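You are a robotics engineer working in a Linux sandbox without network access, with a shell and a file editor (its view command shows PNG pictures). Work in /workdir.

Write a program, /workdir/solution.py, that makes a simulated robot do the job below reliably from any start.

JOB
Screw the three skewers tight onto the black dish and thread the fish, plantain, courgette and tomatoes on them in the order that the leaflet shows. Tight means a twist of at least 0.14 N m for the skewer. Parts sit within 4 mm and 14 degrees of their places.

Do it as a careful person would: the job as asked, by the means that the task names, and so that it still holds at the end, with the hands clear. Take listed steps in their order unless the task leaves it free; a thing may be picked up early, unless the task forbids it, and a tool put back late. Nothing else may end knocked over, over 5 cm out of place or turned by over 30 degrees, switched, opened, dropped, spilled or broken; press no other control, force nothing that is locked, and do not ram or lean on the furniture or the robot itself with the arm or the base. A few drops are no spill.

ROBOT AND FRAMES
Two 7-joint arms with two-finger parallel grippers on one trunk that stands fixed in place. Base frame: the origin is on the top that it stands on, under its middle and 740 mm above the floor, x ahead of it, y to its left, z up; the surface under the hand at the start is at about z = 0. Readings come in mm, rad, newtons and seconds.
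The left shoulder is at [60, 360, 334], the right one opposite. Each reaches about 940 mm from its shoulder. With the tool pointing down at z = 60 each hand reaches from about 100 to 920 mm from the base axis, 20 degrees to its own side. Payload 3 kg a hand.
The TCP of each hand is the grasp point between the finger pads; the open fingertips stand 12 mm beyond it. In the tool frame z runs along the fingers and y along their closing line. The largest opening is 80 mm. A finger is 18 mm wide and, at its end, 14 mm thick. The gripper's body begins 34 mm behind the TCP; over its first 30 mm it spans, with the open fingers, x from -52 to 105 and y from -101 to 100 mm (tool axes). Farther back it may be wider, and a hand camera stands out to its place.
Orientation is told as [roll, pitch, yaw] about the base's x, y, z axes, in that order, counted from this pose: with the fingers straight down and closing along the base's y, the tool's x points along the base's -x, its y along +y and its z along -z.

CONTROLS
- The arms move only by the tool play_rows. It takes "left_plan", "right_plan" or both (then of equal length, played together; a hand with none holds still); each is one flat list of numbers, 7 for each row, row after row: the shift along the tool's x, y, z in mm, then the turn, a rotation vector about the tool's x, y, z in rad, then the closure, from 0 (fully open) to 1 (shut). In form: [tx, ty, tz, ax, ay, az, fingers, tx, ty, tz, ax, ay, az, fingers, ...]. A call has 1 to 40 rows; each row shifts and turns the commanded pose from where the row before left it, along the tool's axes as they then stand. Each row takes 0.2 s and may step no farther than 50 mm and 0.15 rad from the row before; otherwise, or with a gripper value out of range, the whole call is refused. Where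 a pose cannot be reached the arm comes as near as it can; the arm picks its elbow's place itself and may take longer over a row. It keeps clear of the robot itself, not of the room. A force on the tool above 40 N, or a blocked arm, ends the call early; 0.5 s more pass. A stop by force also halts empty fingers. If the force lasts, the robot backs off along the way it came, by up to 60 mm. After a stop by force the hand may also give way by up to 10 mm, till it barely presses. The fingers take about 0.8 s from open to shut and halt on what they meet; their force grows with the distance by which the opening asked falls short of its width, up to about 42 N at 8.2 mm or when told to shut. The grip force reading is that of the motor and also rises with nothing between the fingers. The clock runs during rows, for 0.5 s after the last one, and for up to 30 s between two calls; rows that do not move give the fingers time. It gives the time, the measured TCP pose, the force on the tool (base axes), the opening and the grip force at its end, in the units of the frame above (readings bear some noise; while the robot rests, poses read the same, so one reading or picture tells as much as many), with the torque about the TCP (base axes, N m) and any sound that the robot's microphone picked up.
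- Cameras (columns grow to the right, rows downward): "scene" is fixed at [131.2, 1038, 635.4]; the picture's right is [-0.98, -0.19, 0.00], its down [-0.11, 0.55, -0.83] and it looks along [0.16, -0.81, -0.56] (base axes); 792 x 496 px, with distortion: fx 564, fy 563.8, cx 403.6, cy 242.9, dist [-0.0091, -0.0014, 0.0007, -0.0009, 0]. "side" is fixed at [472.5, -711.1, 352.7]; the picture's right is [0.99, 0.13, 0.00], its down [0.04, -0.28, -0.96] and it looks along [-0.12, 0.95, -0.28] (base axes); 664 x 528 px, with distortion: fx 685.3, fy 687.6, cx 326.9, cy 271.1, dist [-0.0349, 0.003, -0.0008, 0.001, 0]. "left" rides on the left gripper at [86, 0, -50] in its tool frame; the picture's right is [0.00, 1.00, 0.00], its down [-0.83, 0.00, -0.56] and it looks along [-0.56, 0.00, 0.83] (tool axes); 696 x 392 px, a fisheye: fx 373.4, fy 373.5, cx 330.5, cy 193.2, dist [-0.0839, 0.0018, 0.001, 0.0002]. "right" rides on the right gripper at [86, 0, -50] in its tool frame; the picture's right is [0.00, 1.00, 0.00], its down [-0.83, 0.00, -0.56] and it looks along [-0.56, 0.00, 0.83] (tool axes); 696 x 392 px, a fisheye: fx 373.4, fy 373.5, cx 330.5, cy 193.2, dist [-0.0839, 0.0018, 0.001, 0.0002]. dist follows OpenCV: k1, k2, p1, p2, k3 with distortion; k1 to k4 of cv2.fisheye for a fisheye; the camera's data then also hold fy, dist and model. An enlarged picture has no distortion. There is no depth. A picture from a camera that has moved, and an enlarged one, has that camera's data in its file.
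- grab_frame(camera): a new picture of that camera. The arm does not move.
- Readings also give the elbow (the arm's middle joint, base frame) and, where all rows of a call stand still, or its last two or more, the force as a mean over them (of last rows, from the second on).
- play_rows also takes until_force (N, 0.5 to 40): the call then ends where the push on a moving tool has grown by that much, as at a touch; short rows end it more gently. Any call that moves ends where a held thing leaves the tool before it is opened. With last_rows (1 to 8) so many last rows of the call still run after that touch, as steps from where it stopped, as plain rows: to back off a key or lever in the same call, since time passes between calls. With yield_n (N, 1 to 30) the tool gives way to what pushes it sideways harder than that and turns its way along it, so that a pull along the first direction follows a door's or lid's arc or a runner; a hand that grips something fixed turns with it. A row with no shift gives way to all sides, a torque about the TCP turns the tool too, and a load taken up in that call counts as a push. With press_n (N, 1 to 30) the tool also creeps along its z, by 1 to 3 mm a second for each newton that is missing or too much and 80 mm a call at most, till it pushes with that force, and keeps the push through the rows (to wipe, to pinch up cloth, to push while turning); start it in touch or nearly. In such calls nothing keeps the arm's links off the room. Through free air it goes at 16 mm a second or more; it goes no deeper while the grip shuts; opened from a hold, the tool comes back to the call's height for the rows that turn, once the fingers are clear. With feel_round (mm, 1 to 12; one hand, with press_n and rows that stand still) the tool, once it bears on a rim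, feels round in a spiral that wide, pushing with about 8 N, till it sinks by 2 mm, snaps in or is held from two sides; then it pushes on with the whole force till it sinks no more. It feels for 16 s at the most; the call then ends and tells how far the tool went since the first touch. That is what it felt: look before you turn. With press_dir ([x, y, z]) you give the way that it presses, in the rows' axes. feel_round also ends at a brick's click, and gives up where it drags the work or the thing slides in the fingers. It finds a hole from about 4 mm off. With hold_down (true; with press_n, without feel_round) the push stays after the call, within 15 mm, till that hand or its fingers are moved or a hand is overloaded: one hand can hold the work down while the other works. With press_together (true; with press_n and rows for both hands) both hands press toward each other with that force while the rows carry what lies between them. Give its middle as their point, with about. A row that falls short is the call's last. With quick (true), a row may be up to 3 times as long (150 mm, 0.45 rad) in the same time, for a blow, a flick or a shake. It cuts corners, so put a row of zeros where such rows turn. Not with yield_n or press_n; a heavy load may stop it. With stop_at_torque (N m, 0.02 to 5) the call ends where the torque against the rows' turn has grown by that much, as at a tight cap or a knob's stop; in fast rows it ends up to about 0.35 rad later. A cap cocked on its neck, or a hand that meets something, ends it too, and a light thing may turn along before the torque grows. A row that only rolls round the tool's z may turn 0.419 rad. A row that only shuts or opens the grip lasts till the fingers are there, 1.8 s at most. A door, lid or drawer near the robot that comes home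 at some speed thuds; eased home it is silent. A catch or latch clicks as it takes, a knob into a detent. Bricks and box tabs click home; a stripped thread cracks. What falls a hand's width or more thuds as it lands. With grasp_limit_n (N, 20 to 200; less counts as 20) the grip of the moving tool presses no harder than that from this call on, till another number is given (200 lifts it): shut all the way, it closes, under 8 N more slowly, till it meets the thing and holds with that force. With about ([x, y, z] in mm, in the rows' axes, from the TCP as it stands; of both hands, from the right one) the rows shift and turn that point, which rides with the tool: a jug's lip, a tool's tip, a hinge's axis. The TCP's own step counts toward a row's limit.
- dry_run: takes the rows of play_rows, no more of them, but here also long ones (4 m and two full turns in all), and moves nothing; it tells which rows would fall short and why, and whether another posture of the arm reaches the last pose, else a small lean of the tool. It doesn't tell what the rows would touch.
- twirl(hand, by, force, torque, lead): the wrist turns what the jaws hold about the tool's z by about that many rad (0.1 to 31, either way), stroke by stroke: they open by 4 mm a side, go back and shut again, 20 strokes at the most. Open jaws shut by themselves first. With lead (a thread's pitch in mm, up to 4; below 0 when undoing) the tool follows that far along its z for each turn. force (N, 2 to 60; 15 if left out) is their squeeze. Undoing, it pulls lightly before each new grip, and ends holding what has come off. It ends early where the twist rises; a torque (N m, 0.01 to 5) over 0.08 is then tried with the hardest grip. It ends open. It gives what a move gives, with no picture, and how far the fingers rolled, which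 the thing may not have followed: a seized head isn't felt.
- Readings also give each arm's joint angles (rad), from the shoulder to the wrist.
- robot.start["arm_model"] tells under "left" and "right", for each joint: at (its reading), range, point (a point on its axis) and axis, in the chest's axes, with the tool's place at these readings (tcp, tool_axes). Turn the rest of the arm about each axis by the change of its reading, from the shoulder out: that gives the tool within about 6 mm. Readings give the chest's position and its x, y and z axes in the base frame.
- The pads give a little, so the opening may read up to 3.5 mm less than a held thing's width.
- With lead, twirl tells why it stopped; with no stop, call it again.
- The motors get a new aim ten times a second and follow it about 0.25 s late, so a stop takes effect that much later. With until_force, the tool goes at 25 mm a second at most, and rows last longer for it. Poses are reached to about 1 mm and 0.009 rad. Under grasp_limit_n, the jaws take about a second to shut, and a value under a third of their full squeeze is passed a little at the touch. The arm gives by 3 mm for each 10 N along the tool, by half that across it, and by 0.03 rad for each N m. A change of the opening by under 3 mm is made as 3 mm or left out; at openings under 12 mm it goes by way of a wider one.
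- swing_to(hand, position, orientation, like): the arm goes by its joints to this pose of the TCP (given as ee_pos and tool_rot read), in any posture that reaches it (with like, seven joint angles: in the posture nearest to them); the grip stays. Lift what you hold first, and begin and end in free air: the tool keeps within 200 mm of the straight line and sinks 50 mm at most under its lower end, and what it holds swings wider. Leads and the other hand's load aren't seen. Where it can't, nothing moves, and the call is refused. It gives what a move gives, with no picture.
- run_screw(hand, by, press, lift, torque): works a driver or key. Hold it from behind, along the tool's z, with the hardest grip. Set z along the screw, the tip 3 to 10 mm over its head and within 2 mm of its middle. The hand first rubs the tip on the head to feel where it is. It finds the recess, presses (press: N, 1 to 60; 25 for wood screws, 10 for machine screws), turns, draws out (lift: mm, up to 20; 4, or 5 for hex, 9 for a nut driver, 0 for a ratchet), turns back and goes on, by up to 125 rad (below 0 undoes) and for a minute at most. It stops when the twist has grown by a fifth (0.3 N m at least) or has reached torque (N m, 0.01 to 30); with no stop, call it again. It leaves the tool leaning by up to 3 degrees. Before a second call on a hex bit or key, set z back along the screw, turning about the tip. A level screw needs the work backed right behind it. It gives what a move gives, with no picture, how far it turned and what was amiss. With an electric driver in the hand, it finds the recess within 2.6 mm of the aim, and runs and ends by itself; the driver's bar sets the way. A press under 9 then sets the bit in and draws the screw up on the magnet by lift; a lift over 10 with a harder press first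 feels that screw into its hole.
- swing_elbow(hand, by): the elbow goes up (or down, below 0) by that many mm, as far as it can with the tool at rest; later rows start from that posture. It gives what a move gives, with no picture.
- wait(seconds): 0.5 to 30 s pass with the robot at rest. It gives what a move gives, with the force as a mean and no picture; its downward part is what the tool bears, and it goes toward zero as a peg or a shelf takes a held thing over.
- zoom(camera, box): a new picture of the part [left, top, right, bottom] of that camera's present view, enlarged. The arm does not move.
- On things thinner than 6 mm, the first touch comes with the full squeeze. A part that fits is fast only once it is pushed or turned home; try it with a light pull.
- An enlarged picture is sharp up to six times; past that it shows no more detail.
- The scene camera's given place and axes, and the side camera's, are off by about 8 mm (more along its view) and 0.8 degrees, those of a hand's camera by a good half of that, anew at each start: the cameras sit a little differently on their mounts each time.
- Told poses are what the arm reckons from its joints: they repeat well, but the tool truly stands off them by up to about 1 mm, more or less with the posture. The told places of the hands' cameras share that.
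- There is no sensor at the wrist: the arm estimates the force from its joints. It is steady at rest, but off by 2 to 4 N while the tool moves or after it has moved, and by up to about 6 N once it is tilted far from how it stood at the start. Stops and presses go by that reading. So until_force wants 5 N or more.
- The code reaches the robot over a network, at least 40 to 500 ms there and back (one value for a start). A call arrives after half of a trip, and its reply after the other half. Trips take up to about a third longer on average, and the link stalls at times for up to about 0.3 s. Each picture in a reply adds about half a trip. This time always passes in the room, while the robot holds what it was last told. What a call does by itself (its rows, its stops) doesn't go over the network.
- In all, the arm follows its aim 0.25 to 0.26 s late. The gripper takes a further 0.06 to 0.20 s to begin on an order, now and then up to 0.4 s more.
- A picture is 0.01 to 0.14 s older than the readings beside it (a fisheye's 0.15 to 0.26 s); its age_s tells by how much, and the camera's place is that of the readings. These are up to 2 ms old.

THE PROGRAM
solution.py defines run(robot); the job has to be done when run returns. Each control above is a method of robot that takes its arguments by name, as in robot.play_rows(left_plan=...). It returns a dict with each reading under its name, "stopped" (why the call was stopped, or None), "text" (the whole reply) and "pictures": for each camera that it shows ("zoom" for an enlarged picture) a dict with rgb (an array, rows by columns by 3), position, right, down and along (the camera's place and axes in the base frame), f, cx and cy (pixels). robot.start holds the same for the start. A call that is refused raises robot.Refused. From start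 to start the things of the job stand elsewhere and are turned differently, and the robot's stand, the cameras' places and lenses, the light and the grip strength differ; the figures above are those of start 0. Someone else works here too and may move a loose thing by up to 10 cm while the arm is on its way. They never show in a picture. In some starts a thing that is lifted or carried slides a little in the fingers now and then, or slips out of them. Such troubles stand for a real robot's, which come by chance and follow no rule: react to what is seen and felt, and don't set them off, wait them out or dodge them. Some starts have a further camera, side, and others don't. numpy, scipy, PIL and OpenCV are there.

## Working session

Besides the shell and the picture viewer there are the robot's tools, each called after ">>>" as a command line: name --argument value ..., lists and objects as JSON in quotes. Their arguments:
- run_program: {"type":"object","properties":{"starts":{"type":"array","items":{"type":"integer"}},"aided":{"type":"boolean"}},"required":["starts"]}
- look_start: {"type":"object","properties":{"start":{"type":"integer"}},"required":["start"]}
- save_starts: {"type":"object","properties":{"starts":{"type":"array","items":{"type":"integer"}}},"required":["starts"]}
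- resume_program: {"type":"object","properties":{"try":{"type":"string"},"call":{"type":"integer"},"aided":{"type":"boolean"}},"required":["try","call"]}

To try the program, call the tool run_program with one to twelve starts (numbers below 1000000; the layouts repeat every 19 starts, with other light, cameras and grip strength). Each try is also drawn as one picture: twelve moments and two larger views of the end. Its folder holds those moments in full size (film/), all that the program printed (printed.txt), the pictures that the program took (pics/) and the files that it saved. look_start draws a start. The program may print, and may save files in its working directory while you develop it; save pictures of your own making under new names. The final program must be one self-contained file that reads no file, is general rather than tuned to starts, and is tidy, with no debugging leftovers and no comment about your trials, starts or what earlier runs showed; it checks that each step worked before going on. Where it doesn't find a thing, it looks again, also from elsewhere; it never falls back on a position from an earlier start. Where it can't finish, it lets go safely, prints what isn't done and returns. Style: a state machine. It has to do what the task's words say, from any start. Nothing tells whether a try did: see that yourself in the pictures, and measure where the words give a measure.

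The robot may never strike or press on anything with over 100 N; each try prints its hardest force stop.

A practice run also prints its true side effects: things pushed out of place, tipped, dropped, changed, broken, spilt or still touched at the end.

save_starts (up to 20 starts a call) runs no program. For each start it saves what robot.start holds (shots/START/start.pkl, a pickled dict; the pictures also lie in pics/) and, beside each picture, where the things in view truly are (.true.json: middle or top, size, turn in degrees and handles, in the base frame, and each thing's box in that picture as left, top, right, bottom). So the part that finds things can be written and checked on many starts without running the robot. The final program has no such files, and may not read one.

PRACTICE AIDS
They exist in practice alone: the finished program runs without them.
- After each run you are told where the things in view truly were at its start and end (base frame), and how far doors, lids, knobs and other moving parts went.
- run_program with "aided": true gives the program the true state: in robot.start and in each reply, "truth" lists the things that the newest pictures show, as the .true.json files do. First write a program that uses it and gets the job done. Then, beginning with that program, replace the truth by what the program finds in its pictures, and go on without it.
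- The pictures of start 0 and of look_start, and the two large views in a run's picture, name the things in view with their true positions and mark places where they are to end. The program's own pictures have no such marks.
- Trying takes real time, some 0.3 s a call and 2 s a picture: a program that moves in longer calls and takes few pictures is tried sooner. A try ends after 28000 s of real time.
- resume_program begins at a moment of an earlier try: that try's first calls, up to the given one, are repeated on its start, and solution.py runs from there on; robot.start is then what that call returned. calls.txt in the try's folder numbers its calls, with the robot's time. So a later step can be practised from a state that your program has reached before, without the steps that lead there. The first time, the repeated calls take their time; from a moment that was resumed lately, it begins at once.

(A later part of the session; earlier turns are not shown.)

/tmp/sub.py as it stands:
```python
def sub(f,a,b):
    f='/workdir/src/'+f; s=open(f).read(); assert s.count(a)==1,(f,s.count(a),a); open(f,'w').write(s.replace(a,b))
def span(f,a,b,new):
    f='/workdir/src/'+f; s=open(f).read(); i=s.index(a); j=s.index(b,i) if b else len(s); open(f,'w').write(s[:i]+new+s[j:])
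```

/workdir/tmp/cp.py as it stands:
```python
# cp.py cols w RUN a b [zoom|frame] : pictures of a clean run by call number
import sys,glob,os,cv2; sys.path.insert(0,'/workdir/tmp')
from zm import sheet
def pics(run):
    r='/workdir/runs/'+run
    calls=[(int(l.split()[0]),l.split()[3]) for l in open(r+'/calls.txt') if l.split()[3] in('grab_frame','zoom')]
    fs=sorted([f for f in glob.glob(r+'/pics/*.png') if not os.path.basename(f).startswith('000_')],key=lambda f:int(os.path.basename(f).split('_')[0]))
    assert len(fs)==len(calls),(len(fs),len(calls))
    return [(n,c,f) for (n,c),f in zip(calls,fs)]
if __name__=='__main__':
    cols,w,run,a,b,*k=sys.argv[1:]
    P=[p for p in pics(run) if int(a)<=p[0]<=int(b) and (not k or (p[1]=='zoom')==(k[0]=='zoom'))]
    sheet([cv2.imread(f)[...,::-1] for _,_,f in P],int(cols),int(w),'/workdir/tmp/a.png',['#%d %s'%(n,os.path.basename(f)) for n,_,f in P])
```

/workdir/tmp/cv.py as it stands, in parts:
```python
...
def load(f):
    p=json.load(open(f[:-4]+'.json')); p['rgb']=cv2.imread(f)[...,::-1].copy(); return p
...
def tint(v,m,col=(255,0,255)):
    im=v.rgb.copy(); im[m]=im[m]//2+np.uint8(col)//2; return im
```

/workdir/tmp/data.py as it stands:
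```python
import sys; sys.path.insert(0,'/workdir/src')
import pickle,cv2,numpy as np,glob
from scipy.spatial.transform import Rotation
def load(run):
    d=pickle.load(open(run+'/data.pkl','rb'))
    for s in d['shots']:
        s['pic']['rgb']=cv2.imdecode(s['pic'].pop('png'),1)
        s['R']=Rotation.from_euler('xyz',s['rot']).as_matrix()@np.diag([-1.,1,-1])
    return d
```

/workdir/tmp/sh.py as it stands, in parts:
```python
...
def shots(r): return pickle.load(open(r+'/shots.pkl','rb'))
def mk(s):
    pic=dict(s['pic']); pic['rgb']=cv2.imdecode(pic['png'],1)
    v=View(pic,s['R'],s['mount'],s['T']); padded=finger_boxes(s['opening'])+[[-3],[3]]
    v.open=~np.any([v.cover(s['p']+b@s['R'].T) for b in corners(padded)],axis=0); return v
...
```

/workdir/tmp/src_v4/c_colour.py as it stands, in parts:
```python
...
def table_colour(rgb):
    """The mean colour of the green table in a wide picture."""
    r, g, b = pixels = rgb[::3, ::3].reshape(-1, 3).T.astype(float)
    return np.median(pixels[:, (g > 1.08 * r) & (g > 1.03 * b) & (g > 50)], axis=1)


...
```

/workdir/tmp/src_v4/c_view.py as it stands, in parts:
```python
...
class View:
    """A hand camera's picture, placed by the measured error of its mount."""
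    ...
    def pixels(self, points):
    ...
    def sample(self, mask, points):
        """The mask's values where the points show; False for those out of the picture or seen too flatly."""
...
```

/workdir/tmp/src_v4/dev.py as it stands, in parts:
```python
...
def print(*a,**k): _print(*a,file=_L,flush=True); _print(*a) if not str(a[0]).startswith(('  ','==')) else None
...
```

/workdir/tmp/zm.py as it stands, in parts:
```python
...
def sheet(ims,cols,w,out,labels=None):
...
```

```bash
cd /workdir; cat src/dev.py; cat tmp/sh.py tmp/cv.py tmp/ld.py; ls runs/074_start173/pics | head -30; head -30 runs/074_start173/log.txt
```

```text
# ---- development hooks
import pickle,time as _t,os,glob,sys as _sys
RESUME=None
np.set_printoptions(suppress=True,precision=2,linewidth=200)
D=dict(time=0,truth=[],shots=[],state='',n=0,job=None)
def _kind(n): return {k.name:k for k in (*KINDS,SKEWER)}[n]
class _P(pickle.Pickler):
    def persistent_id(s,o):
        if isinstance(o,Kind): return ('kind',o.name)
        if isinstance(o,Proxy): return ('robot',)
        if isinstance(o,type) and o.__name__ in('Job','Arm','Scene','Dish','WoodenBoard','BlueBoard','Post','Thing','Descent','Kinematics'): return ('class',o.__name__)
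        if isinstance(o,dict) and 'pictures' in o: return ('reading',{k:v for k,v in o.items() if k not in('pictures','truth')})
class _U(pickle.Unpickler):
    def persistent_load(s,p): return _kind(p[1]) if p[0]=='kind' else D['robot'] if p[0]=='robot' else globals()[p[1]] if p[0]=='class' else p[1]
_L=open('log.txt','a')
_print=print
def print(*a,**k): _print(*a,file=_L,flush=True); _print(*a) if not str(a[0]).startswith(('  ','==')) else None
def log(*a): print('  ',*a)
class Proxy:
    def __init__(s,r): s.r=r; s.start=r.start; s.Refused=r.Refused
    def __getattr__(s,n):
        def f(**k):
            D['n']+=1
            try: r=getattr(s.r,n)(**k)
            except s.Refused as e: log('REFUSED',n,str(e)[:80],np.round(k.get('position',0))); raise
            D['time']=r.get('time',D['time'])
            if r.get('pictures'):
                T=r.get('truth') or []; D['truth']=T['things'] if isinstance(T,dict) else T
            h=k.get('hand') or ('left' if 'left_plan' in k else 'right')
            extra=[l for l in r['text'].split('\n') if not l.startswith(('left','right','chest','time','stopped','head','hardest','stops so'))] if n in('twirl','play_rows','swing_to','wait') else []
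            if n=='swing_to' and not r.get('stopped') and np.abs(np.array(r[h+'_joint angles'])-k['like']).max()>0.2: log('POSTURE',np.array(r[h+'_joint angles']),np.array(k['like']))
            if n=='dry_run':
                if 'every row is in reach' not in r['text']: log('DRY',r['text'][:300])
                return r
            if r.get('stopped') or any(extra) or any(x in k for x in('until_force','stop_at_torque','grasp_limit_n','press_n')) and len(k.get(h+'_plan',[]))!=14:
                log('#%d'%D['n'],n,{a:b for a,b in k.items() if a in('until_force','stop_at_torque','grasp_limit_n','press_n')},r[h+'_ee_pos'],'F',r[h+'_force'],'Tz',r[h+'_ft_torque'][2],'op',r[h+'_opening'],r[h+'_gripper_force'],(r['stopped'] or '')[:110].replace('the force on the tool changed by as much as was asked; the commanded pose now lies on the row','TOUCH'),' | '.join(extra)[:300])
            return r
        return f
def truth_of(kind,c):
    T=[t for t in D['truth'] if kind.name in t['name'] and t['size'][0]<60]
    if not T: return ''
    def cen(t): return np.array(t['centre'],float)-([0,0,54] if kind is SKEWER else 0)
    t=min(T,key=lambda t:np.linalg.norm(cen(t)-c)); return 'err %s tilt %s yaw %s'%((c-cen(t)).round(1),t['tilt'],t['yaw'])
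def _pose(A): return 'tilt %.0f yaw %.0f'%(np.degrees(np.arccos(min(1,A[2,2]))),np.degrees(np.arctan2(A[1,0],A[0,0])))
_adj=adjusted
def adjusted(g,c,A,*a,**k):
    r=_adj(g,c,A,*a,**k); who=_sys._getframe(1).f_code.co_name
    if who not in('fit_piece','<listcomp>','slide'): log(who,g[0].kind.name,r[0].round(1),'d',(r[0]-c).round(1),_pose(r[1]),'q %.2f'%r[2],'||',truth_of(g[0].kind,r[0]))
    return r
_fp=fit_piece
def fit_piece(g):
    r=_fp(g); log('fit',len(g),r[0].round(1),_pose(r[1]),'q %.2f'%r[2],'||',truth_of(g[0].kind,r[0])); return r
_fl=fit_tilted
def fit_tilted(v,n):
    r=_fl(v,n); log('lying',r[0].round(1),r[1][:,2].round(2),'q %.2f'%r[2],'||',truth_of(SKEWER,r[0]+54*r[1][:,2]-54*UP)); return r
_rf=Dish.refitted
def _refitted(s,*a):
    d,q=_rf(s,*a); log('dish',d.numbers.round(3),'d',(d.numbers-s.numbers).round(2),'q %.2f'%q); return d,q
Dish.refitted=_refitted
_cal=Job.calibrate
def _calibrate(s,arm,v):
    _cal(s,arm,v); log('calibrated',arm.side,arm.mount[:3],np.degrees(arm.mount[3:]),'swell %.2f'%arm.swell,s.scene.dish.numbers,[(t['centre'],t['yaw']) for t in D['truth'] if 'dish' in t['name']])
Job.calibrate=_calibrate
_beg=Job.begin
def _begin(s,d):
    r=_beg(s,d)
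    if r: d=s.descent; log('descent',d.arm.side,d.p.round(),'yaw %.0f lean %.0f roll %.0f'%(np.degrees(np.arctan2(-d.R[0,1],d.R[1,1])),np.degrees(np.arcsin(d.R[2,0])),np.degrees(np.arcsin(d.R[2,1]))),d.held and (d.held.centre.round(1),d.held.axes[:,2].round(2)))
    else: log('no descent')
    return r
Job.begin=_begin
_view=Arm.view
def _v(s,pic):
    v=_view(s,pic); j=D['job']; q={k:x for k,x in pic.items() if k!='rgb'}; q['png']=cv2.imencode('.png',pic['rgb'])[1]
    D['shots'].append(dict(state=D['state'],n=D['n'],hand=s.side,pic=q,p=s.pose()[0],R=s.pose()[1],mount=s.mount,T=s.table,swell=s.swell,opening=float(s.read('opening')),truth=D['truth'],kind=j.thing and j.thing.kind.name,
        thing=j.thing and (j.thing.centre,j.thing.axes),held=j.held and (j.held.centre,j.held.axes),dish=j.scene.dish and j.scene.dish.numbers,post=j.post and (j.post.index,j.post.threaded)))
    return v
Arm.view=_v
_ease=Arm.ease_shut
def _e(s,*a):
    n=D['n']; _ease(s,*a); log('eased',D['n']-n,'%.1f'%a[0],'%.2f'%(80-80*s.closure),s.read('opening'),s.read('gripper_force'))
Arm.ease_shut=_e
_slide=Job.slide
def _s(s):
    r=_slide(s); c=s.held_pose()[0]; log('slide %.1f'%r,'grip',s.arm.read('opening'),s.arm.read('gripper_force'),truth_of(s.held.kind,c)); return r
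Job.slide=_s
_feel=Arm.feel
def _f(s,p,R,step=3,**k):
    r=_feel(s,p,R,step,**k); j=D['job']
    if D['state']=='thread' and j.held and 'until_force' in k: log('depth %.1f'%(TIP-j.mouth()[2]),'off',(j.mouth()-j.scene.dish.stud(j.post.index,0))[:2].round(1),'STOP' if r else '')
    return r
Arm.feel=_f
_ask=askew
def askew(v,k,c,A):
    r=_ask(v,k,c,A); log('askew %.0f'%np.degrees(r),'dish %.0f'%np.degrees(np.arctan2(A[1,0],A[0,0])),truth_of(k,c)); return r
_sk=skin_showing
def skin_showing(v,c,A):
    r=_sk(v,c,A)
    if D['state']=='inspect': log('skin %.3f'%r,'facing %.2f'%(-A[:,1]@unit(v.eye-c+17*A[:,1])),_pose(A))
    return r
_kn=knurl
def knurl(v,c):
    k=_kn(v,c); log('knurl','%.2f'%np.cos(k-D.get('k',k)).mean(),[t['yaw'] for t in D['truth'] if np.linalg.norm(np.array(t['centre'][:2])-c[:2])<6 and t['centre'][2]>50]); D['k']=k; return k
def peek(s,tag):
    if not D['truth']: return
    D['robot'].grab_frame(camera='scene'); log('TRUTH',tag,[(t['centre'],t['yaw'],t['tilt']) for t in D['truth'] if np.linalg.norm(np.array(t['centre'][:2])-s.scene.dish.stud(s.post.index,0)[:2])<25])
_tw=Arm.twirl
def _twirl(s,a):
    r=_tw(s,a); peek(D['job'],'twirl'); return r
Arm.twirl=_twirl
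def _wrap(name):
    f=getattr(Job,name)
    def g(s):
        D['state']=name
        with open('st_%04d_%s.pkl'%(D['n'],name),'wb') as o: _P(o).dump(s)
        print('== #%d t=%.0f cpu=%.0f %s %s %s'%(D['n'],D['time'],_t.process_time(),name,s.arm.side,(s.thing.kind.name,s.thing.centre.round(),s.post and s.post.index) if s.thing else ''),flush=True)
        r=f(s)
        if name in('tighten','inspect'): peek(s,name)
        if name=='survey': log([(t.kind.name[:4],*t.centre[:2].round().astype(int).tolist()) for t in s.scene.loose])
        return r
    g.__name__=name; setattr(Job,name,g)
for _n in [n for n in 'start survey choose locate pick miss make_room carry align set_down seat screw tighten thread inspect straighten recover finish report push_down raise_skewer review'.split() if hasattr(Job,n)]: _wrap(_n)
def run(robot):
    D['robot']=robot=Proxy(robot)
    try:
        if RESUME:
            job=_U(open(RESUME,'rb')).load(); n,state=os.path.basename(RESUME)[3:-4].split('_',1); D['n']=int(n)
        else: job,state=Job(robot),'start'
        if RESUME: _sys.path.insert(0,'/workdir/tmp'); __import__('up').upgrade(job)
        D['job']=job; job.run(getattr(job,state))
    finally: pickle.dump(D['shots'],open('shots.pkl','wb'))
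import sys; sys.path.insert(0,'/workdir/tmp'); sys.path.insert(0,'/workdir/src')
from zm import sheet
from h_job import *
import pickle,glob
np.set_printoptions(suppress=True,precision=2,linewidth=200)
KN={k.name:k for k in (*KINDS,SKEWER)}
def shots(r): return pickle.load(open(r+'/shots.pkl','rb'))
def mk(s):
    pic=dict(s['pic']); pic['rgb']=cv2.imdecode(pic['png'],1)
    v=View(pic,s['R'],s['mount'],s['T']); padded=finger_boxes(s['opening'])+[[-3],[3]]
    v.open=~np.any([v.cover(s['p']+b@s['R'].T) for b in corners(padded)],axis=0); return v
def iszoom(s): return s['pic'].get('model')!='fisheye'
def draw(g,c,A):
    im=g.view.rgb.copy(); im[~g.view.open]//=2; k=max(1,int(g.view.scale(c)/2.5))
    for o,col in((g.outline,(255,0,255)),(g.face,(0,255,255))):
        if o:
            for u in o.pixels: cv2.circle(im,tuple(int(a) for a in u),k,col,-1)
    if g.hole is not None: cv2.circle(im,tuple(int(a) for a in g.view.pixels(g.view.eye+g.hole*100)[0]),2*k,(0,255,255),-1)
    cv2.polylines(im,[cv2.convexHull(np.int32(g.view.pixels(g.kind.body@A.T+c)))],True,(255,255,0),max(1,k-1))
    return im
if __name__=='__main__':
    # sh.py cols width run:state[:zoom|frame] or run:n0-n1 ...
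    ims=[];lab=[]
    for a in sys.argv[3:]:
        r,sel,*k=a.split(':')
        for s in shots(glob.glob('/workdir/runs/'+r)[0]):
            ok=s['state']==sel if sel[0].isalpha() else int(sel.split('-')[0])<=s['n']<=int(sel.split('-')[-1])
            if ok and (not k or iszoom(s)==(k[0]=='zoom')): ims.append(mk(s).rgb); lab.append('%s #%d %s'%(r,s['n'],s['state']))
    sheet(ims[:36],int(sys.argv[1]),int(sys.argv[2]),'/workdir/tmp/a.png',lab)
# views of a clean run
import json
from sh import *
from cp import pics
def load(f):
    p=json.load(open(f[:-4]+'.json')); p['rgb']=cv2.imread(f)[...,::-1].copy(); return p
def views(run,a,b):
    P=pics(run); T={}; out=[]; wide=None
    for n,c,f in P:
        side='left' if 'left' in f else 'right' if 'right' in f else side
        if side not in T: T[side]=table_colour(load(f)['rgb'])
        if a<=n<=b:
            v=View(load(f),np.eye(3),np.zeros(6),T[side]); v.n=n; v.side=side
            if c=='zoom': v.wide=wide
            else: wide=v
            out.append(v)
    return out
def tint(v,m,col=(255,0,255)):
    im=v.rgb.copy(); im[m]=im[m]//2+np.uint8(col)//2; return im
from sh import *
import h_job
class _U(pickle.Unpickler):
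    def persistent_load(s,p): return KN[p[1]] if p[0]=='kind' else None if p[0]=='robot' else getattr(h_job,p[1]) if p[0]=='class' else p[1]
def state(run,n,name='*'): return __import__('up').upgrade(_U(open(sorted(glob.glob('/workdir/runs/%s/st_%04d_%s.pkl'%(run,n,name)))[0],'rb')).load())
def ang(R): return 'yaw %.0f lean %.0f roll %.0f'%(np.degrees(np.arctan2(-R[0,1],R[1,1])),np.degrees(np.arcsin(R[2,0])),np.degrees(np.arcsin(R[2,1])))
def why(d,obstacles):
    obstacles=around(obstacles,d.p,400); j,boxes=d.arm.joints,hand_boxes(d.opening)
    g=gap(obstacles,d.p,d.R,boxes)
    if g<d.margin:
        k=np.argmin([gap(obstacles,d.p,d.R,b[None]) for b in boxes]); i=np.argmin([clearance(o[None],d.p,d.R,boxes[k][None]) for o in obstacles]); return 'end %.0f box %d %s'%(g,k,obstacles[i].round())
    q=j.posture(d.top,d.R)
    if q is None: return 'top reach'
    if body_gap(d.arm,q)<SWING_GAP+3: return 'top body'
    for p,R in [(p,d.R) for p in (*np.linspace(d.top,d.ready,3),d.p)]+[(d.p,d.turned)]:
        q=j.solve(p,R,q,free=ELBOW_UP,margin=0.05)
        if q is None: return 'reach'
        if arm_gap(d.arm,obstacles,q)<5: return 'arm gap'
        if body_gap(d.arm,q)<-6: return 'body'
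    way=np.r_[np.linspace(d.p,d.ready,6),np.linspace(d.ready,d.top,12)[1:]]; gaps=[gap(obstacles,p,d.R,boxes) for p in way]
    if min(gaps)<d.margin: return 'way %d %.0f'%(np.argmin(gaps),min(gaps))
    if gaps[-1]<=CRUISE_GAP: return 'top gap %.0f'%gaps[-1]
    if gap(obstacles,d.p,d.turned,boxes)<d.margin: return 'turned'
    return 'OK'
if __name__=='__main__':
    j=state(sys.argv[1],int(sys.argv[2])); O=j.scene.obstacles(j.thing); print(j.thing.centre,j.thing.axes.T)
    for arm in j.arms:
        for d in list(grasps(arm,j.thing))[1::3]:
            w=why(d,O); print(arm.side,ang(d.R),d.held.axes[:,2].round(2),w,(any(j.to_post(arm,d.held)),any(j.to_stand(arm,d.held))) if w=='OK' else '') if arm.side in sys.argv or w=='OK' else 0
000_left.json
000_left.png
000_right.json
000_right.png
000_scene.json
000_scene.png
000_side.json
000_side.png
007_left.json
007_left.png
011_left.json
011_left.png
014_left.json
014_left.png
018_left.json
018_left.png
023_right.json
023_right.png
026_right.json
026_right.png
030_right.json
030_right.png
033_right.json
033_right.png
037_right.json
037_right.png
040_right.json
040_right.png
044_right.json
044_right.png
== #0 t=0 cpu=0 start left 
== #2 t=3 cpu=0 survey left 
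   dish [354.79 -90.5    1.58] d [ 1.77  2.25 -0.03] q 0.11
   dish [353.9  -74.98   4.71] d [ 1.52 -0.22 -0.04] q 0.18
   calibrated right [-5.08  1.54  1.58] [ 0.45  0.04 -0.08] swell -0.75 [354.53 -79.37   4.73] [([355.0, -92.0, 15.0], -89.0)]
survey: the views of the dish do not agree
== #66 t=92 cpu=3 recover left 
== #67 t=94 cpu=3 survey left 
   dish [355.89 -78.65   4.72] d [-2.11  2.35  0.01] q 0.24
survey: the views of the dish do not agree
== #113 t=159 cpu=4 recover left 
== #114 t=160 cpu=4 survey left 
   POSTURE [-0.76 -0.02  0.28  1.82 -0.13  2.06 -0.2 ] [-0.48 -0.01  0.    1.82 -0.13  2.06 -0.19]
   dish [356.19 -78.43   4.72] d [ 1.61  2.17 -0.02] q 0.21
survey: the views of the dish do not agree
== #159 t=223 cpu=6 recover left 
== #160 t=225 cpu=6 survey left 
   dish [356.1  -78.11   4.72] d [ 1.77  2.62 -0.02] q 0.24
survey: the views of the dish do not agree
== #205 t=288 cpu=8 recover left 
== #206 t=289 cpu=8 survey left 
   dish [355.8  -78.68   4.72] d [-2.2   2.32  0.01] q 0.25
survey: the views of the dish do not agree
== #252 t=354 cpu=9 recover left 
== #253 t=355 cpu=9 survey left 
   POSTURE [-0.79 -0.01  0.32  1.81 -0.13  2.06 -0.19] [-0.48 -0.01  0.    1.82 -0.13  2.06 -0.19]
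   dish [356.06 -78.19   4.72] d [2.06 0.81 0.01] q 0.21
survey: the views of the dish do not agree
== #298 t=418 cpu=11 recover left 
== #299 t=420 cpu=11 survey left 
```

View /workdir/runs/074_start173/film.png

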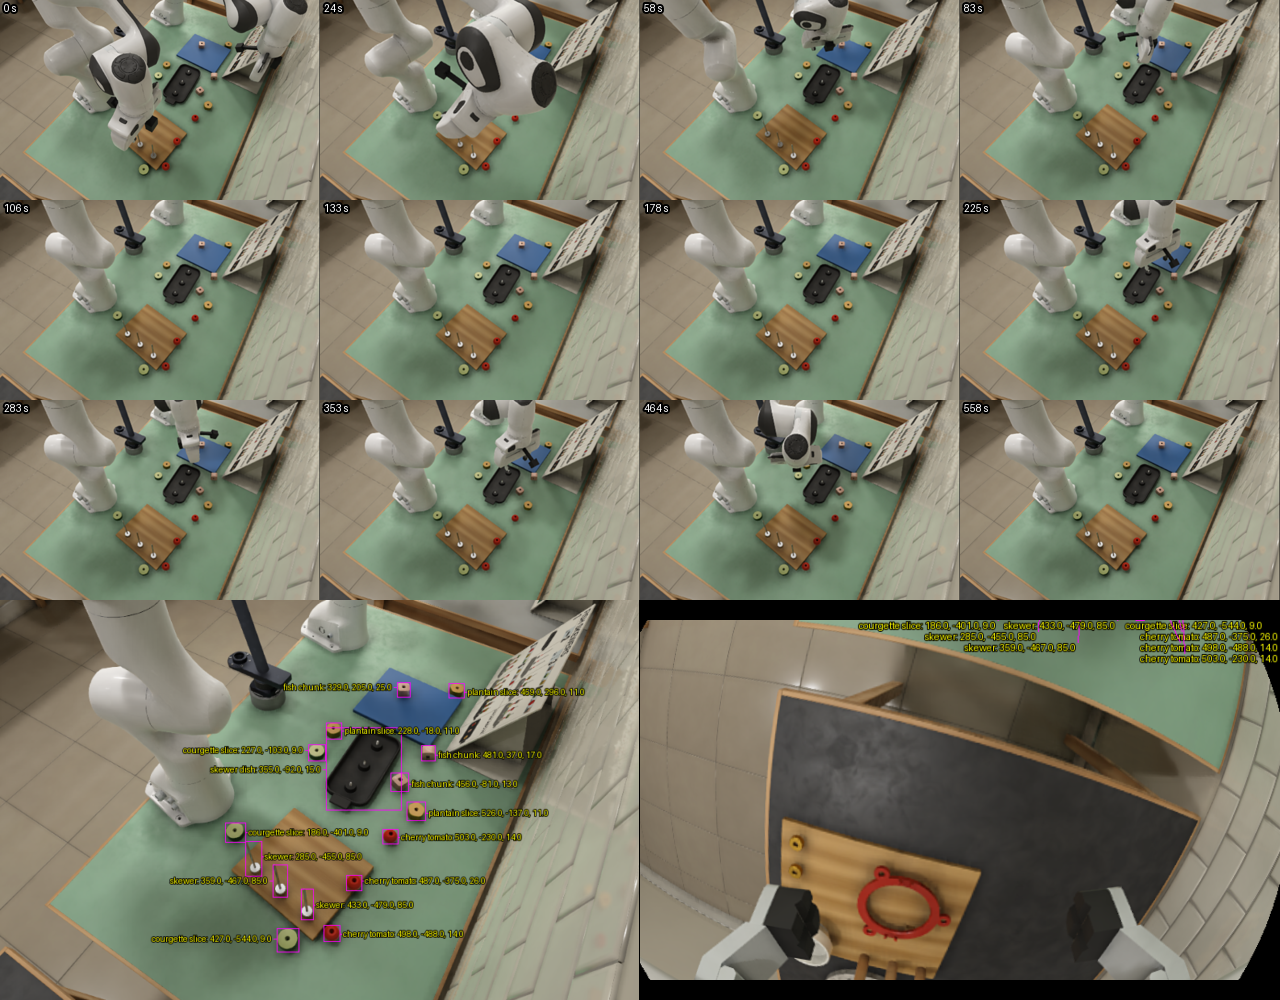

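```bash
cd /workdir/tmp; export OMP_NUM_THREADS=1; cat > q1.py <<'E'
from cv import *
S=shots('/workdir/runs/074_start173')
ims=[];lab=[]
for s in S:
    if s['n']<66:
        v=mk(s); ims.append(tint(v,v.masks['black'])); lab.append('%s #%d'%(s['hand'],s['n'])); print(s['hand'],s['n'],s['T'])
sheet(ims[:20],4,420,'/workdir/tmp/a.png',lab)
E
python q1.py
```

```text
left 6 [63. 97. 57.]
left 9 [63. 97. 57.]
left 12 [63. 97. 57.]
left 15 [63. 97. 57.]
right 19 [122. 153. 128.]
right 22 [122. 153. 128.]
right 25 [122. 153. 128.]
right 28 [122. 153. 128.]
right 31 [122. 153. 128.]
right 34 [122. 153. 128.]
right 37 [122. 153. 128.]
right 40 [122. 153. 128.]
right 43 [122. 153. 128.]
right 46 [122. 153. 128.]
left 51 [63. 97. 57.]
left 54 [63. 97. 57.]
left 57 [63. 97. 57.]
left 60 [63. 97. 57.]
left 63 [63. 97. 57.]
```

View /workdir/tmp/a.png

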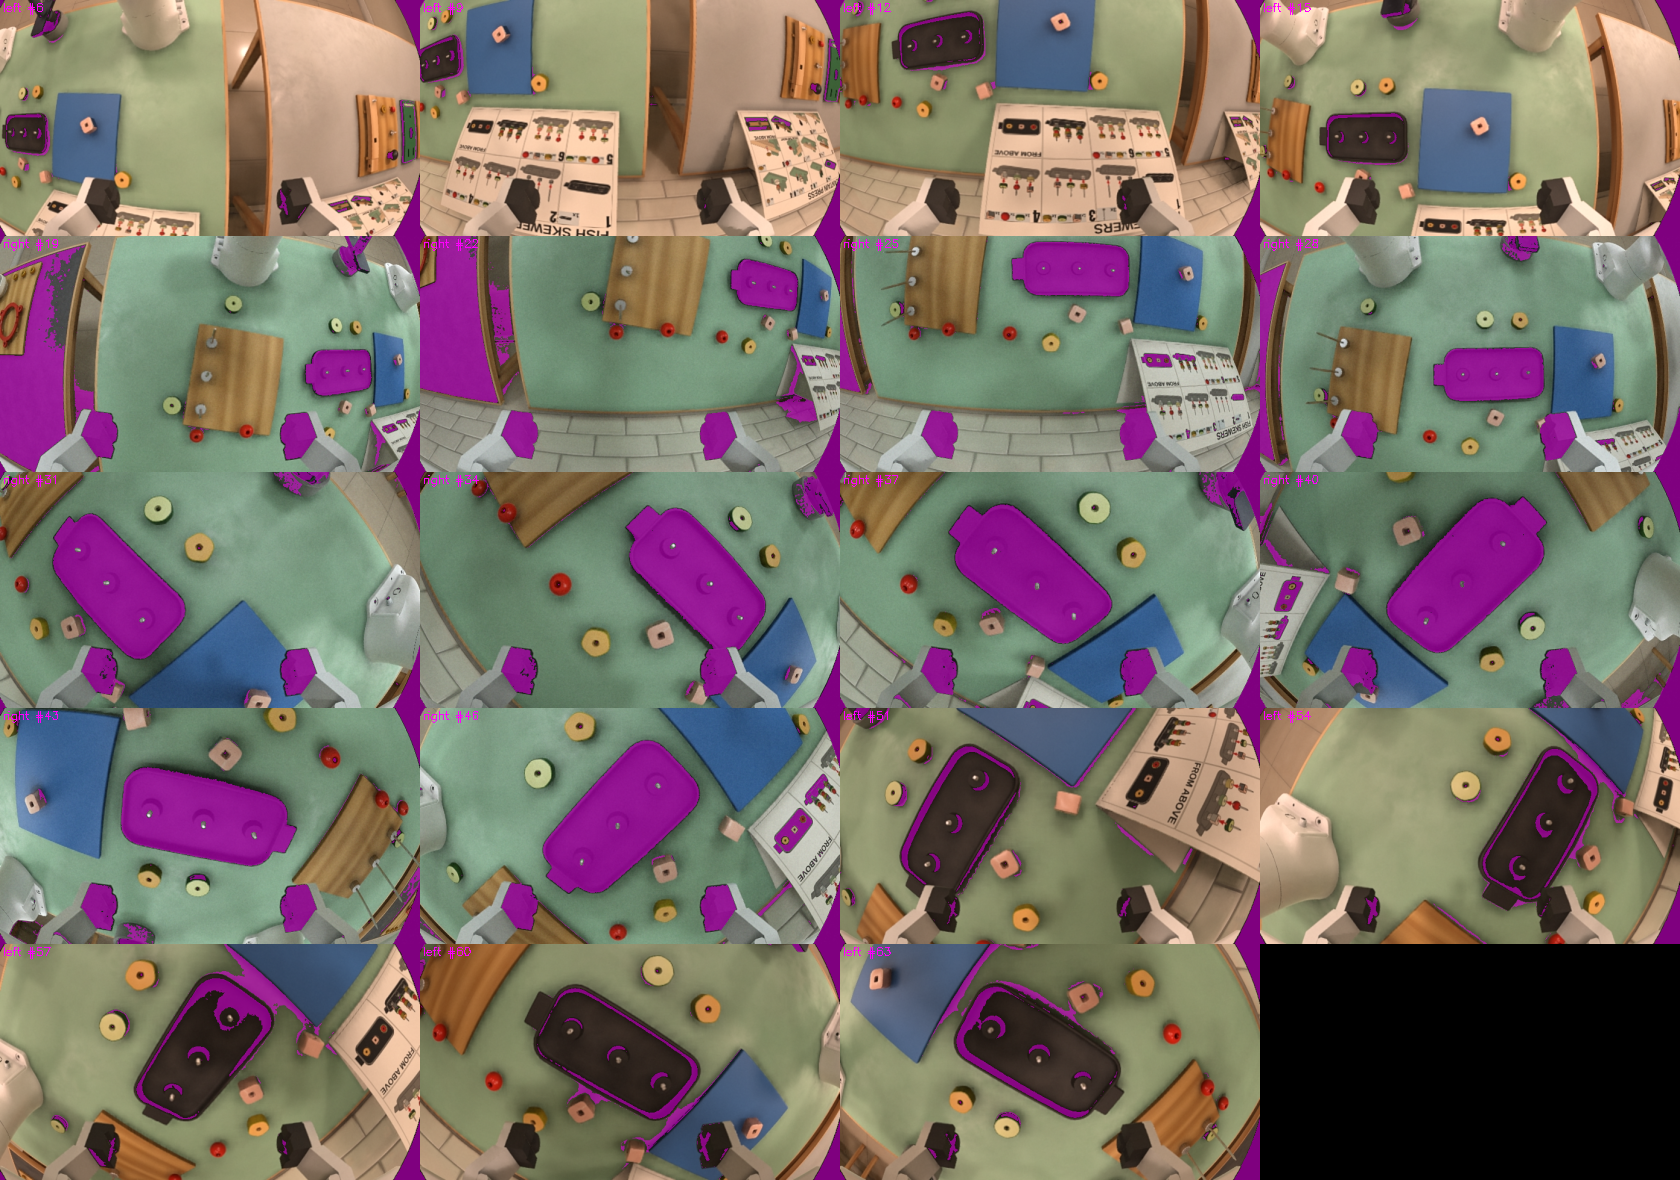

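```bash
cd /workdir; ls shots | tr '\n' ' '; ls shots/0 shots/0/pics 2>/dev/null; du -sh shots runs tmp; df -h /workdir | tail -1; cat tmp/cp.py tmp/sub.py tmp/zm.py | head -80
```

```text
0 1 10 11 12 13 14 15 16 17 18 19 2 3 4 5 6 7 8 9 shots/0:
pics
start.pkl

shots/0/pics:
000_left.json
000_left.png
000_left.true.json
000_right.json
000_right.png
000_right.true.json
000_scene.json
000_scene.png
000_scene.true.json
000_side.json
000_side.png
000_side.true.json
109M	shots
13G	runs
66M	tmp
/dev/vda        252G   14G   68G  18% /
# cp.py cols w RUN a b [zoom|frame] : pictures of a clean run by call number
import sys,glob,os,cv2; sys.path.insert(0,'/workdir/tmp')
from zm import sheet
def pics(run):
    r='/workdir/runs/'+run
    calls=[(int(l.split()[0]),l.split()[3]) for l in open(r+'/calls.txt') if l.split()[3] in('grab_frame','zoom')]
    fs=sorted([f for f in glob.glob(r+'/pics/*.png') if not os.path.basename(f).startswith('000_')],key=lambda f:int(os.path.basename(f).split('_')[0]))
    assert len(fs)==len(calls),(len(fs),len(calls))
    return [(n,c,f) for (n,c),f in zip(calls,fs)]
if __name__=='__main__':
    cols,w,run,a,b,*k=sys.argv[1:]
    P=[p for p in pics(run) if int(a)<=p[0]<=int(b) and (not k or (p[1]=='zoom')==(k[0]=='zoom'))]
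    sheet([cv2.imread(f)[...,::-1] for _,_,f in P],int(cols),int(w),'/workdir/tmp/a.png',['#%d %s'%(n,os.path.basename(f)) for n,_,f in P])
def sub(f,a,b):
    f='/workdir/src/'+f.removesuffix('.py')+'.py'; s=open(f).read(); assert s.count(a)==1,(f,s.count(a),a); open(f,'w').write(s.replace(a,b))
def span(f,a,b,new):
    f='/workdir/src/'+f.removesuffix('.py')+'.py'; s=open(f).read(); i=s.index(a); j=s.index(b,i) if b else len(s); open(f,'w').write(s[:i]+new+s[j:])
import sys; sys.path.insert(0,'/workdir/tmp')
from data import *
def sheet(ims,cols,w,out,labels=None):
    o=[]
    for i,im in enumerate(ims):
        im=cv2.resize(np.ascontiguousarray(im[:,:,::-1]),(w,int(w*im.shape[0]/im.shape[1])),interpolation=cv2.INTER_AREA)
        if labels: cv2.putText(im,labels[i],(2,11),0,0.38,(255,0,255),1)
        o.append(im)
    H=max(i.shape[0] for i in o); rows=(len(o)+cols-1)//cols
    S=np.zeros((rows*H,cols*w,3),np.uint8)
    for i,im in enumerate(o): S[i//cols*H:i//cols*H+im.shape[0],i%cols*w:(i%cols+1)*w]=im
    cv2.imwrite(out,S)
if __name__=='__main__':
    d=load(sys.argv[1]); z=[s for s in d['shots'] if s['kind']=='zoom' and s['tag']!='dish']
    sheet([s['pic']['rgb'] for s in z],6,250,'/workdir/tmp/a.png',[s['tag'] for s in z])
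```

>>> save_starts --starts '[1000,1001,1002,1003,1004,1005,1006,1007,1008,1009,1010,1011,1012,1013,1014,1015,1016,1017,1018,1019]'

```text
shots/1000: start.pkl, pics/000_scene.true.json, pics/000_right.true.json, pics/000_left.true.json, pics/000_side.true.json
shots/1001: start.pkl, pics/000_scene.true.json, pics/000_right.true.json, pics/000_left.true.json, pics/000_side.true.json
shots/1002: start.pkl, pics/000_scene.true.json, pics/000_right.true.json, pics/000_left.true.json, pics/000_side.true.json
shots/1003: start.pkl, pics/000_scene.true.json, pics/000_right.true.json, pics/000_left.true.json, pics/000_side.true.json
shots/1004: start.pkl, pics/000_scene.true.json, pics/000_right.true.json, pics/000_left.true.json, pics/000_side.true.json
shots/1005: start.pkl, pics/000_scene.true.json, pics/000_right.true.json, pics/000_left.true.json, pics/000_side.true.json
shots/1006: start.pkl, pics/000_scene.true.json, pics/000_right.true.json, pics/000_left.true.json, pics/000_side.true.json
shots/1007: start.pkl, pics/000_scene.true.json, pics/000_right.true.json, pics/000_left.true.json, pics/000_side.true.json
shots/1008: start.pkl, pics/000_scene.true.json, pics/000_right.true.json, pics/000_left.true.json, pics/000_side.true.json
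shots/1009: start.pkl, pics/000_scene.true.json, pics/000_right.true.json, pics/000_left.true.json, pics/000_side.true.json
shots/1010: start.pkl, pics/000_scene.true.json, pics/000_right.true.json, pics/000_left.true.json, pics/000_side.true.json
shots/1011: start.pkl, pics/000_scene.true.json, pics/000_right.true.json, pics/000_left.true.json, pics/000_side.true.json
shots/1012: start.pkl, pics/000_scene.true.json, pics/000_right.true.json, pics/000_left.true.json, pics/000_side.true.json
shots/1013: start.pkl, pics/000_scene.true.json, pics/000_right.true.json, pics/000_left.true.json, pics/000_side.true.json
shots/1014: start.pkl, pics/000_scene.true.json, pics/000_right.true.json, pics/000_left.true.json, pics/000_side.true.json
shots/1015: start.pkl, pics/000_scene.true.json, pics/000_right.true.json, pics/000_left.true.json, pics/000_side.true.json
shots/1016: start.pkl, pics/000_scene.true.json, pics/000_right.true.json, pics/000_left.true.json, pics/000_side.true.json
shots/1017: start.pkl, pics/000_scene.true.json, pics/000_right.true.json, pics/000_left.true.json, pics/000_side.true.json
shots/1018: start.pkl, pics/000_scene.true.json, pics/000_right.true.json, pics/000_left.true.json, pics/000_side.true.json
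shots/1019: start.pkl, pics/000_scene.true.json, pics/000_right.true.json, pics/000_left.true.json, pics/000_side.true.json
```

```bash
cd /workdir/tmp; export OMP_NUM_THREADS=1; cat > q2.py <<'E'
from cv import *
import os
def new(v):
    places=np.mgrid[120:620:16,-600:600:16,0:1].reshape(3,-1).T
    places=places[v.sample(v.open,places)]
    u,w=v.pixels(places).round().astype(int).T
    colours=cv2.blur(v.rgb,(3,3))[w,u]+1.0
    hues=colours/colours.sum(axis=1,keepdims=True)
    alike=distance.cdist(hues,hues)<0.015
    best=alike.sum(axis=1).argmax()
    return np.median(colours[alike[best]],axis=0)-1, alike[best].mean(), len(places)
def rb(c): c=np.array(c,float); return (c[0]-c[1])/c.sum(),c[2]/c.sum()
rows=[]
for r in sorted(glob.glob('/workdir/runs/*')):
    n=int(os.path.basename(r)[:3])
    if n<40 or not os.path.exists(r+'/pics'): continue
    for side in ('left','right'):
        fs=sorted(f for f in glob.glob(r+'/pics/*_%s.png'%side) if '/000_' not in f)
        fs.sort(key=lambda f:int(os.path.basename(f).split('_')[0]))
        if not fs: continue
        p=load(fs[0])
        if p['position'][2]<400 or int(os.path.basename(fs[0]).split('_')[0])>40: continue
        old=table_colour(p['rgb']); v=View(p,np.eye(3),np.zeros(6),np.array([100.,100,100]))
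        t,share,cnt=new(v)
        rows.append((os.path.basename(r),side,old,t,share,cnt,rb(t/old)))
seen=set()
for r in rows:
    k=(r[0][4:],r[1])
    if k in seen: continue
    seen.add(k)
    if abs(r[6][0])>0.006 or abs(r[6][1]-1/3)>0.006 or r[4]<0.45: print(*r[:6],np.round(r[6],3))
print(len(seen)); T=np.array([r[3] for r in rows]); G=T[:,1:2]/T
print('g/r',np.percentile(G[:,0],[0,5,25,50,75,95,100]),'g/b',np.percentile(G[:,2],[0,5,25,50,75,95,100]),'g',np.percentile(T[:,1],[0,5,25,50,75,95,100]))
print('share',np.percentile([r[4] for r in rows],[0,5,50]),'bright ratio',np.percentile([r[3][1]/r[2][1] for r in rows],[0,5,50,95,100]))
E
python q2.py
```

```text
068_start143 right [115. 137. 106.] [116. 141. 108.] 0.5293466223698782 1806 [-0.01  0.33]
069_start150 left [129. 159. 134.] [129. 159. 134.] 0.4002333722287048 1714 [0.   0.33]
070_start154 right [126. 150. 123.] [127. 154. 125.] 0.5318559556786704 1805 [-0.01  0.33]
072_start168 left [ 96. 115.  91.] [ 94. 111.  85.] 0.49473684210526314 1710 [0.01 0.33]
072_start169 left [110. 137. 111.] [107. 133. 108.] 0.3986013986013986 1716 [0.   0.33]
074_start173 left [63. 97. 57.] [150. 155. 115.] 0.5827505827505828 1716 [0.13 0.34]
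86
g/r [1.03 1.14 1.18 1.2  1.24 1.27 1.33] g/b [1.17 1.18 1.23 1.27 1.3  1.35 1.43] g [111.   121.5  135.25 149.5  160.88 179.75 196.  ]
share [0.4  0.49 0.56] bright ratio [0.86 0.94 0.99 1.03 1.6 ]
```

>>> save_starts --starts '[1020,1021,1022,1023,1024,1025,1026,1027,1028,1029,1030,1031,1032,1033,1034,1035,1036,1037,1038,1039]'

```text
shots/1020: start.pkl, pics/000_scene.true.json, pics/000_right.true.json, pics/000_left.true.json, pics/000_side.true.json
shots/1021: start.pkl, pics/000_scene.true.json, pics/000_right.true.json, pics/000_left.true.json, pics/000_side.true.json
shots/1022: start.pkl, pics/000_scene.true.json, pics/000_right.true.json, pics/000_left.true.json, pics/000_side.true.json
shots/1023: start.pkl, pics/000_scene.true.json, pics/000_right.true.json, pics/000_left.true.json, pics/000_side.true.json
shots/1024: start.pkl, pics/000_scene.true.json, pics/000_right.true.json, pics/000_left.true.json, pics/000_side.true.json
shots/1025: start.pkl, pics/000_scene.true.json, pics/000_right.true.json, pics/000_left.true.json, pics/000_side.true.json
shots/1026: start.pkl, pics/000_scene.true.json, pics/000_right.true.json, pics/000_left.true.json, pics/000_side.true.json
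shots/1027: start.pkl, pics/000_scene.true.json, pics/000_right.true.json, pics/000_left.true.json, pics/000_side.true.json
shots/1028: start.pkl, pics/000_scene.true.json, pics/000_right.true.json, pics/000_left.true.json, pics/000_side.true.json
shots/1029: start.pkl, pics/000_scene.true.json, pics/000_right.true.json, pics/000_left.true.json, pics/000_side.true.json
shots/1030: start.pkl, pics/000_scene.true.json, pics/000_right.true.json, pics/000_left.true.json, pics/000_side.true.json
shots/1031: start.pkl, pics/000_scene.true.json, pics/000_right.true.json, pics/000_left.true.json, pics/000_side.true.json
shots/1032: start.pkl, pics/000_scene.true.json, pics/000_right.true.json, pics/000_left.true.json, pics/000_side.true.json
shots/1033: start.pkl, pics/000_scene.true.json, pics/000_right.true.json, pics/000_left.true.json, pics/000_side.true.json
shots/1034: start.pkl, pics/000_scene.true.json, pics/000_right.true.json, pics/000_left.true.json, pics/000_side.true.json
shots/1035: start.pkl, pics/000_scene.true.json, pics/000_right.true.json, pics/000_left.true.json, pics/000_side.true.json
shots/1036: start.pkl, pics/000_scene.true.json, pics/000_right.true.json, pics/000_left.true.json, pics/000_side.true.json
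shots/1037: start.pkl, pics/000_scene.true.json, pics/000_right.true.json, pics/000_left.true.json, pics/000_side.true.json
shots/1038: start.pkl, pics/000_scene.true.json, pics/000_right.true.json, pics/000_left.true.json, pics/000_side.true.json
shots/1039: start.pkl, pics/000_scene.true.json, pics/000_right.true.json, pics/000_left.true.json, pics/000_side.true.json
```

>>> save_starts --starts '[1040,1041,1042,1043,1044,1045,1046,1047,1048,1049,1050,1051,1052,1053,1054,1055,1056,1057,1058,1059]'

```text
shots/1040: start.pkl, pics/000_scene.true.json, pics/000_right.true.json, pics/000_left.true.json, pics/000_side.true.json
shots/1041: start.pkl, pics/000_scene.true.json, pics/000_right.true.json, pics/000_left.true.json, pics/000_side.true.json
shots/1042: start.pkl, pics/000_scene.true.json, pics/000_right.true.json, pics/000_left.true.json, pics/000_side.true.json
shots/1043: start.pkl, pics/000_scene.true.json, pics/000_right.true.json, pics/000_left.true.json, pics/000_side.true.json
shots/1044: start.pkl, pics/000_scene.true.json, pics/000_right.true.json, pics/000_left.true.json, pics/000_side.true.json
shots/1045: start.pkl, pics/000_scene.true.json, pics/000_right.true.json, pics/000_left.true.json, pics/000_side.true.json
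shots/1046: start.pkl, pics/000_scene.true.json, pics/000_right.true.json, pics/000_left.true.json, pics/000_side.true.json
shots/1047: start.pkl, pics/000_scene.true.json, pics/000_right.true.json, pics/000_left.true.json, pics/000_side.true.json
shots/1048: start.pkl, pics/000_scene.true.json, pics/000_right.true.json, pics/000_left.true.json, pics/000_side.true.json
shots/1049: start.pkl, pics/000_scene.true.json, pics/000_right.true.json, pics/000_left.true.json, pics/000_side.true.json
shots/1050: start.pkl, pics/000_scene.true.json, pics/000_right.true.json, pics/000_left.true.json, pics/000_side.true.json
shots/1051: start.pkl, pics/000_scene.true.json, pics/000_right.true.json, pics/000_left.true.json, pics/000_side.true.json
shots/1052: start.pkl, pics/000_scene.true.json, pics/000_right.true.json, pics/000_left.true.json, pics/000_side.true.json
shots/1053: start.pkl, pics/000_scene.true.json, pics/000_right.true.json, pics/000_left.true.json, pics/000_side.true.json
shots/1054: start.pkl, pics/000_scene.true.json, pics/000_right.true.json, pics/000_left.true.json, pics/000_side.true.json
shots/1055: start.pkl, pics/000_scene.true.json, pics/000_right.true.json, pics/000_left.true.json, pics/000_side.true.json
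shots/1056: start.pkl, pics/000_scene.true.json, pics/000_right.true.json, pics/000_left.true.json, pics/000_side.true.json
shots/1057: start.pkl, pics/000_scene.true.json, pics/000_right.true.json, pics/000_left.true.json, pics/000_side.true.json
shots/1058: start.pkl, pics/000_scene.true.json, pics/000_right.true.json, pics/000_left.true.json, pics/000_side.true.json
shots/1059: start.pkl, pics/000_scene.true.json, pics/000_right.true.json, pics/000_left.true.json, pics/000_side.true.json
```

>>> save_starts --starts '[1060,1061,1062,1063,1064,1065,1066,1067,1068,1069,1070,1071,1072,1073,1074,1075,1076,1077,1078,1079]'

```text
shots/1060: start.pkl, pics/000_scene.true.json, pics/000_right.true.json, pics/000_left.true.json, pics/000_side.true.json
shots/1061: start.pkl, pics/000_scene.true.json, pics/000_right.true.json, pics/000_left.true.json, pics/000_side.true.json
shots/1062: start.pkl, pics/000_scene.true.json, pics/000_right.true.json, pics/000_left.true.json, pics/000_side.true.json
shots/1063: start.pkl, pics/000_scene.true.json, pics/000_right.true.json, pics/000_left.true.json, pics/000_side.true.json
shots/1064: start.pkl, pics/000_scene.true.json, pics/000_right.true.json, pics/000_left.true.json, pics/000_side.true.json
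shots/1065: start.pkl, pics/000_scene.true.json, pics/000_right.true.json, pics/000_left.true.json, pics/000_side.true.json
shots/1066: start.pkl, pics/000_scene.true.json, pics/000_right.true.json, pics/000_left.true.json, pics/000_side.true.json
shots/1067: start.pkl, pics/000_scene.true.json, pics/000_right.true.json, pics/000_left.true.json, pics/000_side.true.json
shots/1068: start.pkl, pics/000_scene.true.json, pics/000_right.true.json, pics/000_left.true.json, pics/000_side.true.json
shots/1069: start.pkl, pics/000_scene.true.json, pics/000_right.true.json, pics/000_left.true.json, pics/000_side.true.json
shots/1070: start.pkl, pics/000_scene.true.json, pics/000_right.true.json, pics/000_left.true.json, pics/000_side.true.json
shots/1071: start.pkl, pics/000_scene.true.json, pics/000_right.true.json, pics/000_left.true.json, pics/000_side.true.json
shots/1072: start.pkl, pics/000_scene.true.json, pics/000_right.true.json, pics/000_left.true.json, pics/000_side.true.json
shots/1073: start.pkl, pics/000_scene.true.json, pics/000_right.true.json, pics/000_left.true.json, pics/000_side.true.json
shots/1074: start.pkl, pics/000_scene.true.json, pics/000_right.true.json, pics/000_left.true.json, pics/000_side.true.json
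shots/1075: start.pkl, pics/000_scene.true.json, pics/000_right.true.json, pics/000_left.true.json, pics/000_side.true.json
shots/1076: start.pkl, pics/000_scene.true.json, pics/000_right.true.json, pics/000_left.true.json, pics/000_side.true.json
shots/1077: start.pkl, pics/000_scene.true.json, pics/000_right.true.json, pics/000_left.true.json, pics/000_side.true.json
shots/1078: start.pkl, pics/000_scene.true.json, pics/000_right.true.json, pics/000_left.true.json, pics/000_side.true.json
shots/1079: start.pkl, pics/000_scene.true.json, pics/000_right.true.json, pics/000_left.true.json, pics/000_side.true.json
```

>>> save_starts --starts '[1080,1081,1082,1083,1084,1085,1086,1087,1088,1089,1090,1091,1092,1093,1094,1095,1096,1097,1098,1099]'

```text
shots/1080: start.pkl, pics/000_scene.true.json, pics/000_right.true.json, pics/000_left.true.json, pics/000_side.true.json
shots/1081: start.pkl, pics/000_scene.true.json, pics/000_right.true.json, pics/000_left.true.json, pics/000_side.true.json
shots/1082: start.pkl, pics/000_scene.true.json, pics/000_right.true.json, pics/000_left.true.json, pics/000_side.true.json
shots/1083: start.pkl, pics/000_scene.true.json, pics/000_right.true.json, pics/000_left.true.json, pics/000_side.true.json
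shots/1084: start.pkl, pics/000_scene.true.json, pics/000_right.true.json, pics/000_left.true.json, pics/000_side.true.json
shots/1085: start.pkl, pics/000_scene.true.json, pics/000_right.true.json, pics/000_left.true.json, pics/000_side.true.json
shots/1086: start.pkl, pics/000_scene.true.json, pics/000_right.true.json, pics/000_left.true.json, pics/000_side.true.json
shots/1087: start.pkl, pics/000_scene.true.json, pics/000_right.true.json, pics/000_left.true.json, pics/000_side.true.json
shots/1088: start.pkl, pics/000_scene.true.json, pics/000_right.true.json, pics/000_left.true.json, pics/000_side.true.json
shots/1089: start.pkl, pics/000_scene.true.json, pics/000_right.true.json, pics/000_left.true.json, pics/000_side.true.json
shots/1090: start.pkl, pics/000_scene.true.json, pics/000_right.true.json, pics/000_left.true.json, pics/000_side.true.json
shots/1091: start.pkl, pics/000_scene.true.json, pics/000_right.true.json, pics/000_left.true.json, pics/000_side.true.json
shots/1092: start.pkl, pics/000_scene.true.json, pics/000_right.true.json, pics/000_left.true.json, pics/000_side.true.json
shots/1093: start.pkl, pics/000_scene.true.json, pics/000_right.true.json, pics/000_left.true.json, pics/000_side.true.json
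shots/1094: start.pkl, pics/000_scene.true.json, pics/000_right.true.json, pics/000_left.true.json, pics/000_side.true.json
shots/1095: start.pkl, pics/000_scene.true.json, pics/000_right.true.json, pics/000_left.true.json, pics/000_side.true.json
shots/1096: start.pkl, pics/000_scene.true.json, pics/000_right.true.json, pics/000_left.true.json, pics/000_side.true.json
shots/1097: start.pkl, pics/000_scene.true.json, pics/000_right.true.json, pics/000_left.true.json, pics/000_side.true.json
shots/1098: start.pkl, pics/000_scene.true.json, pics/000_right.true.json, pics/000_left.true.json, pics/000_side.true.json
shots/1099: start.pkl, pics/000_scene.true.json, pics/000_right.true.json, pics/000_left.true.json, pics/000_side.true.json
```

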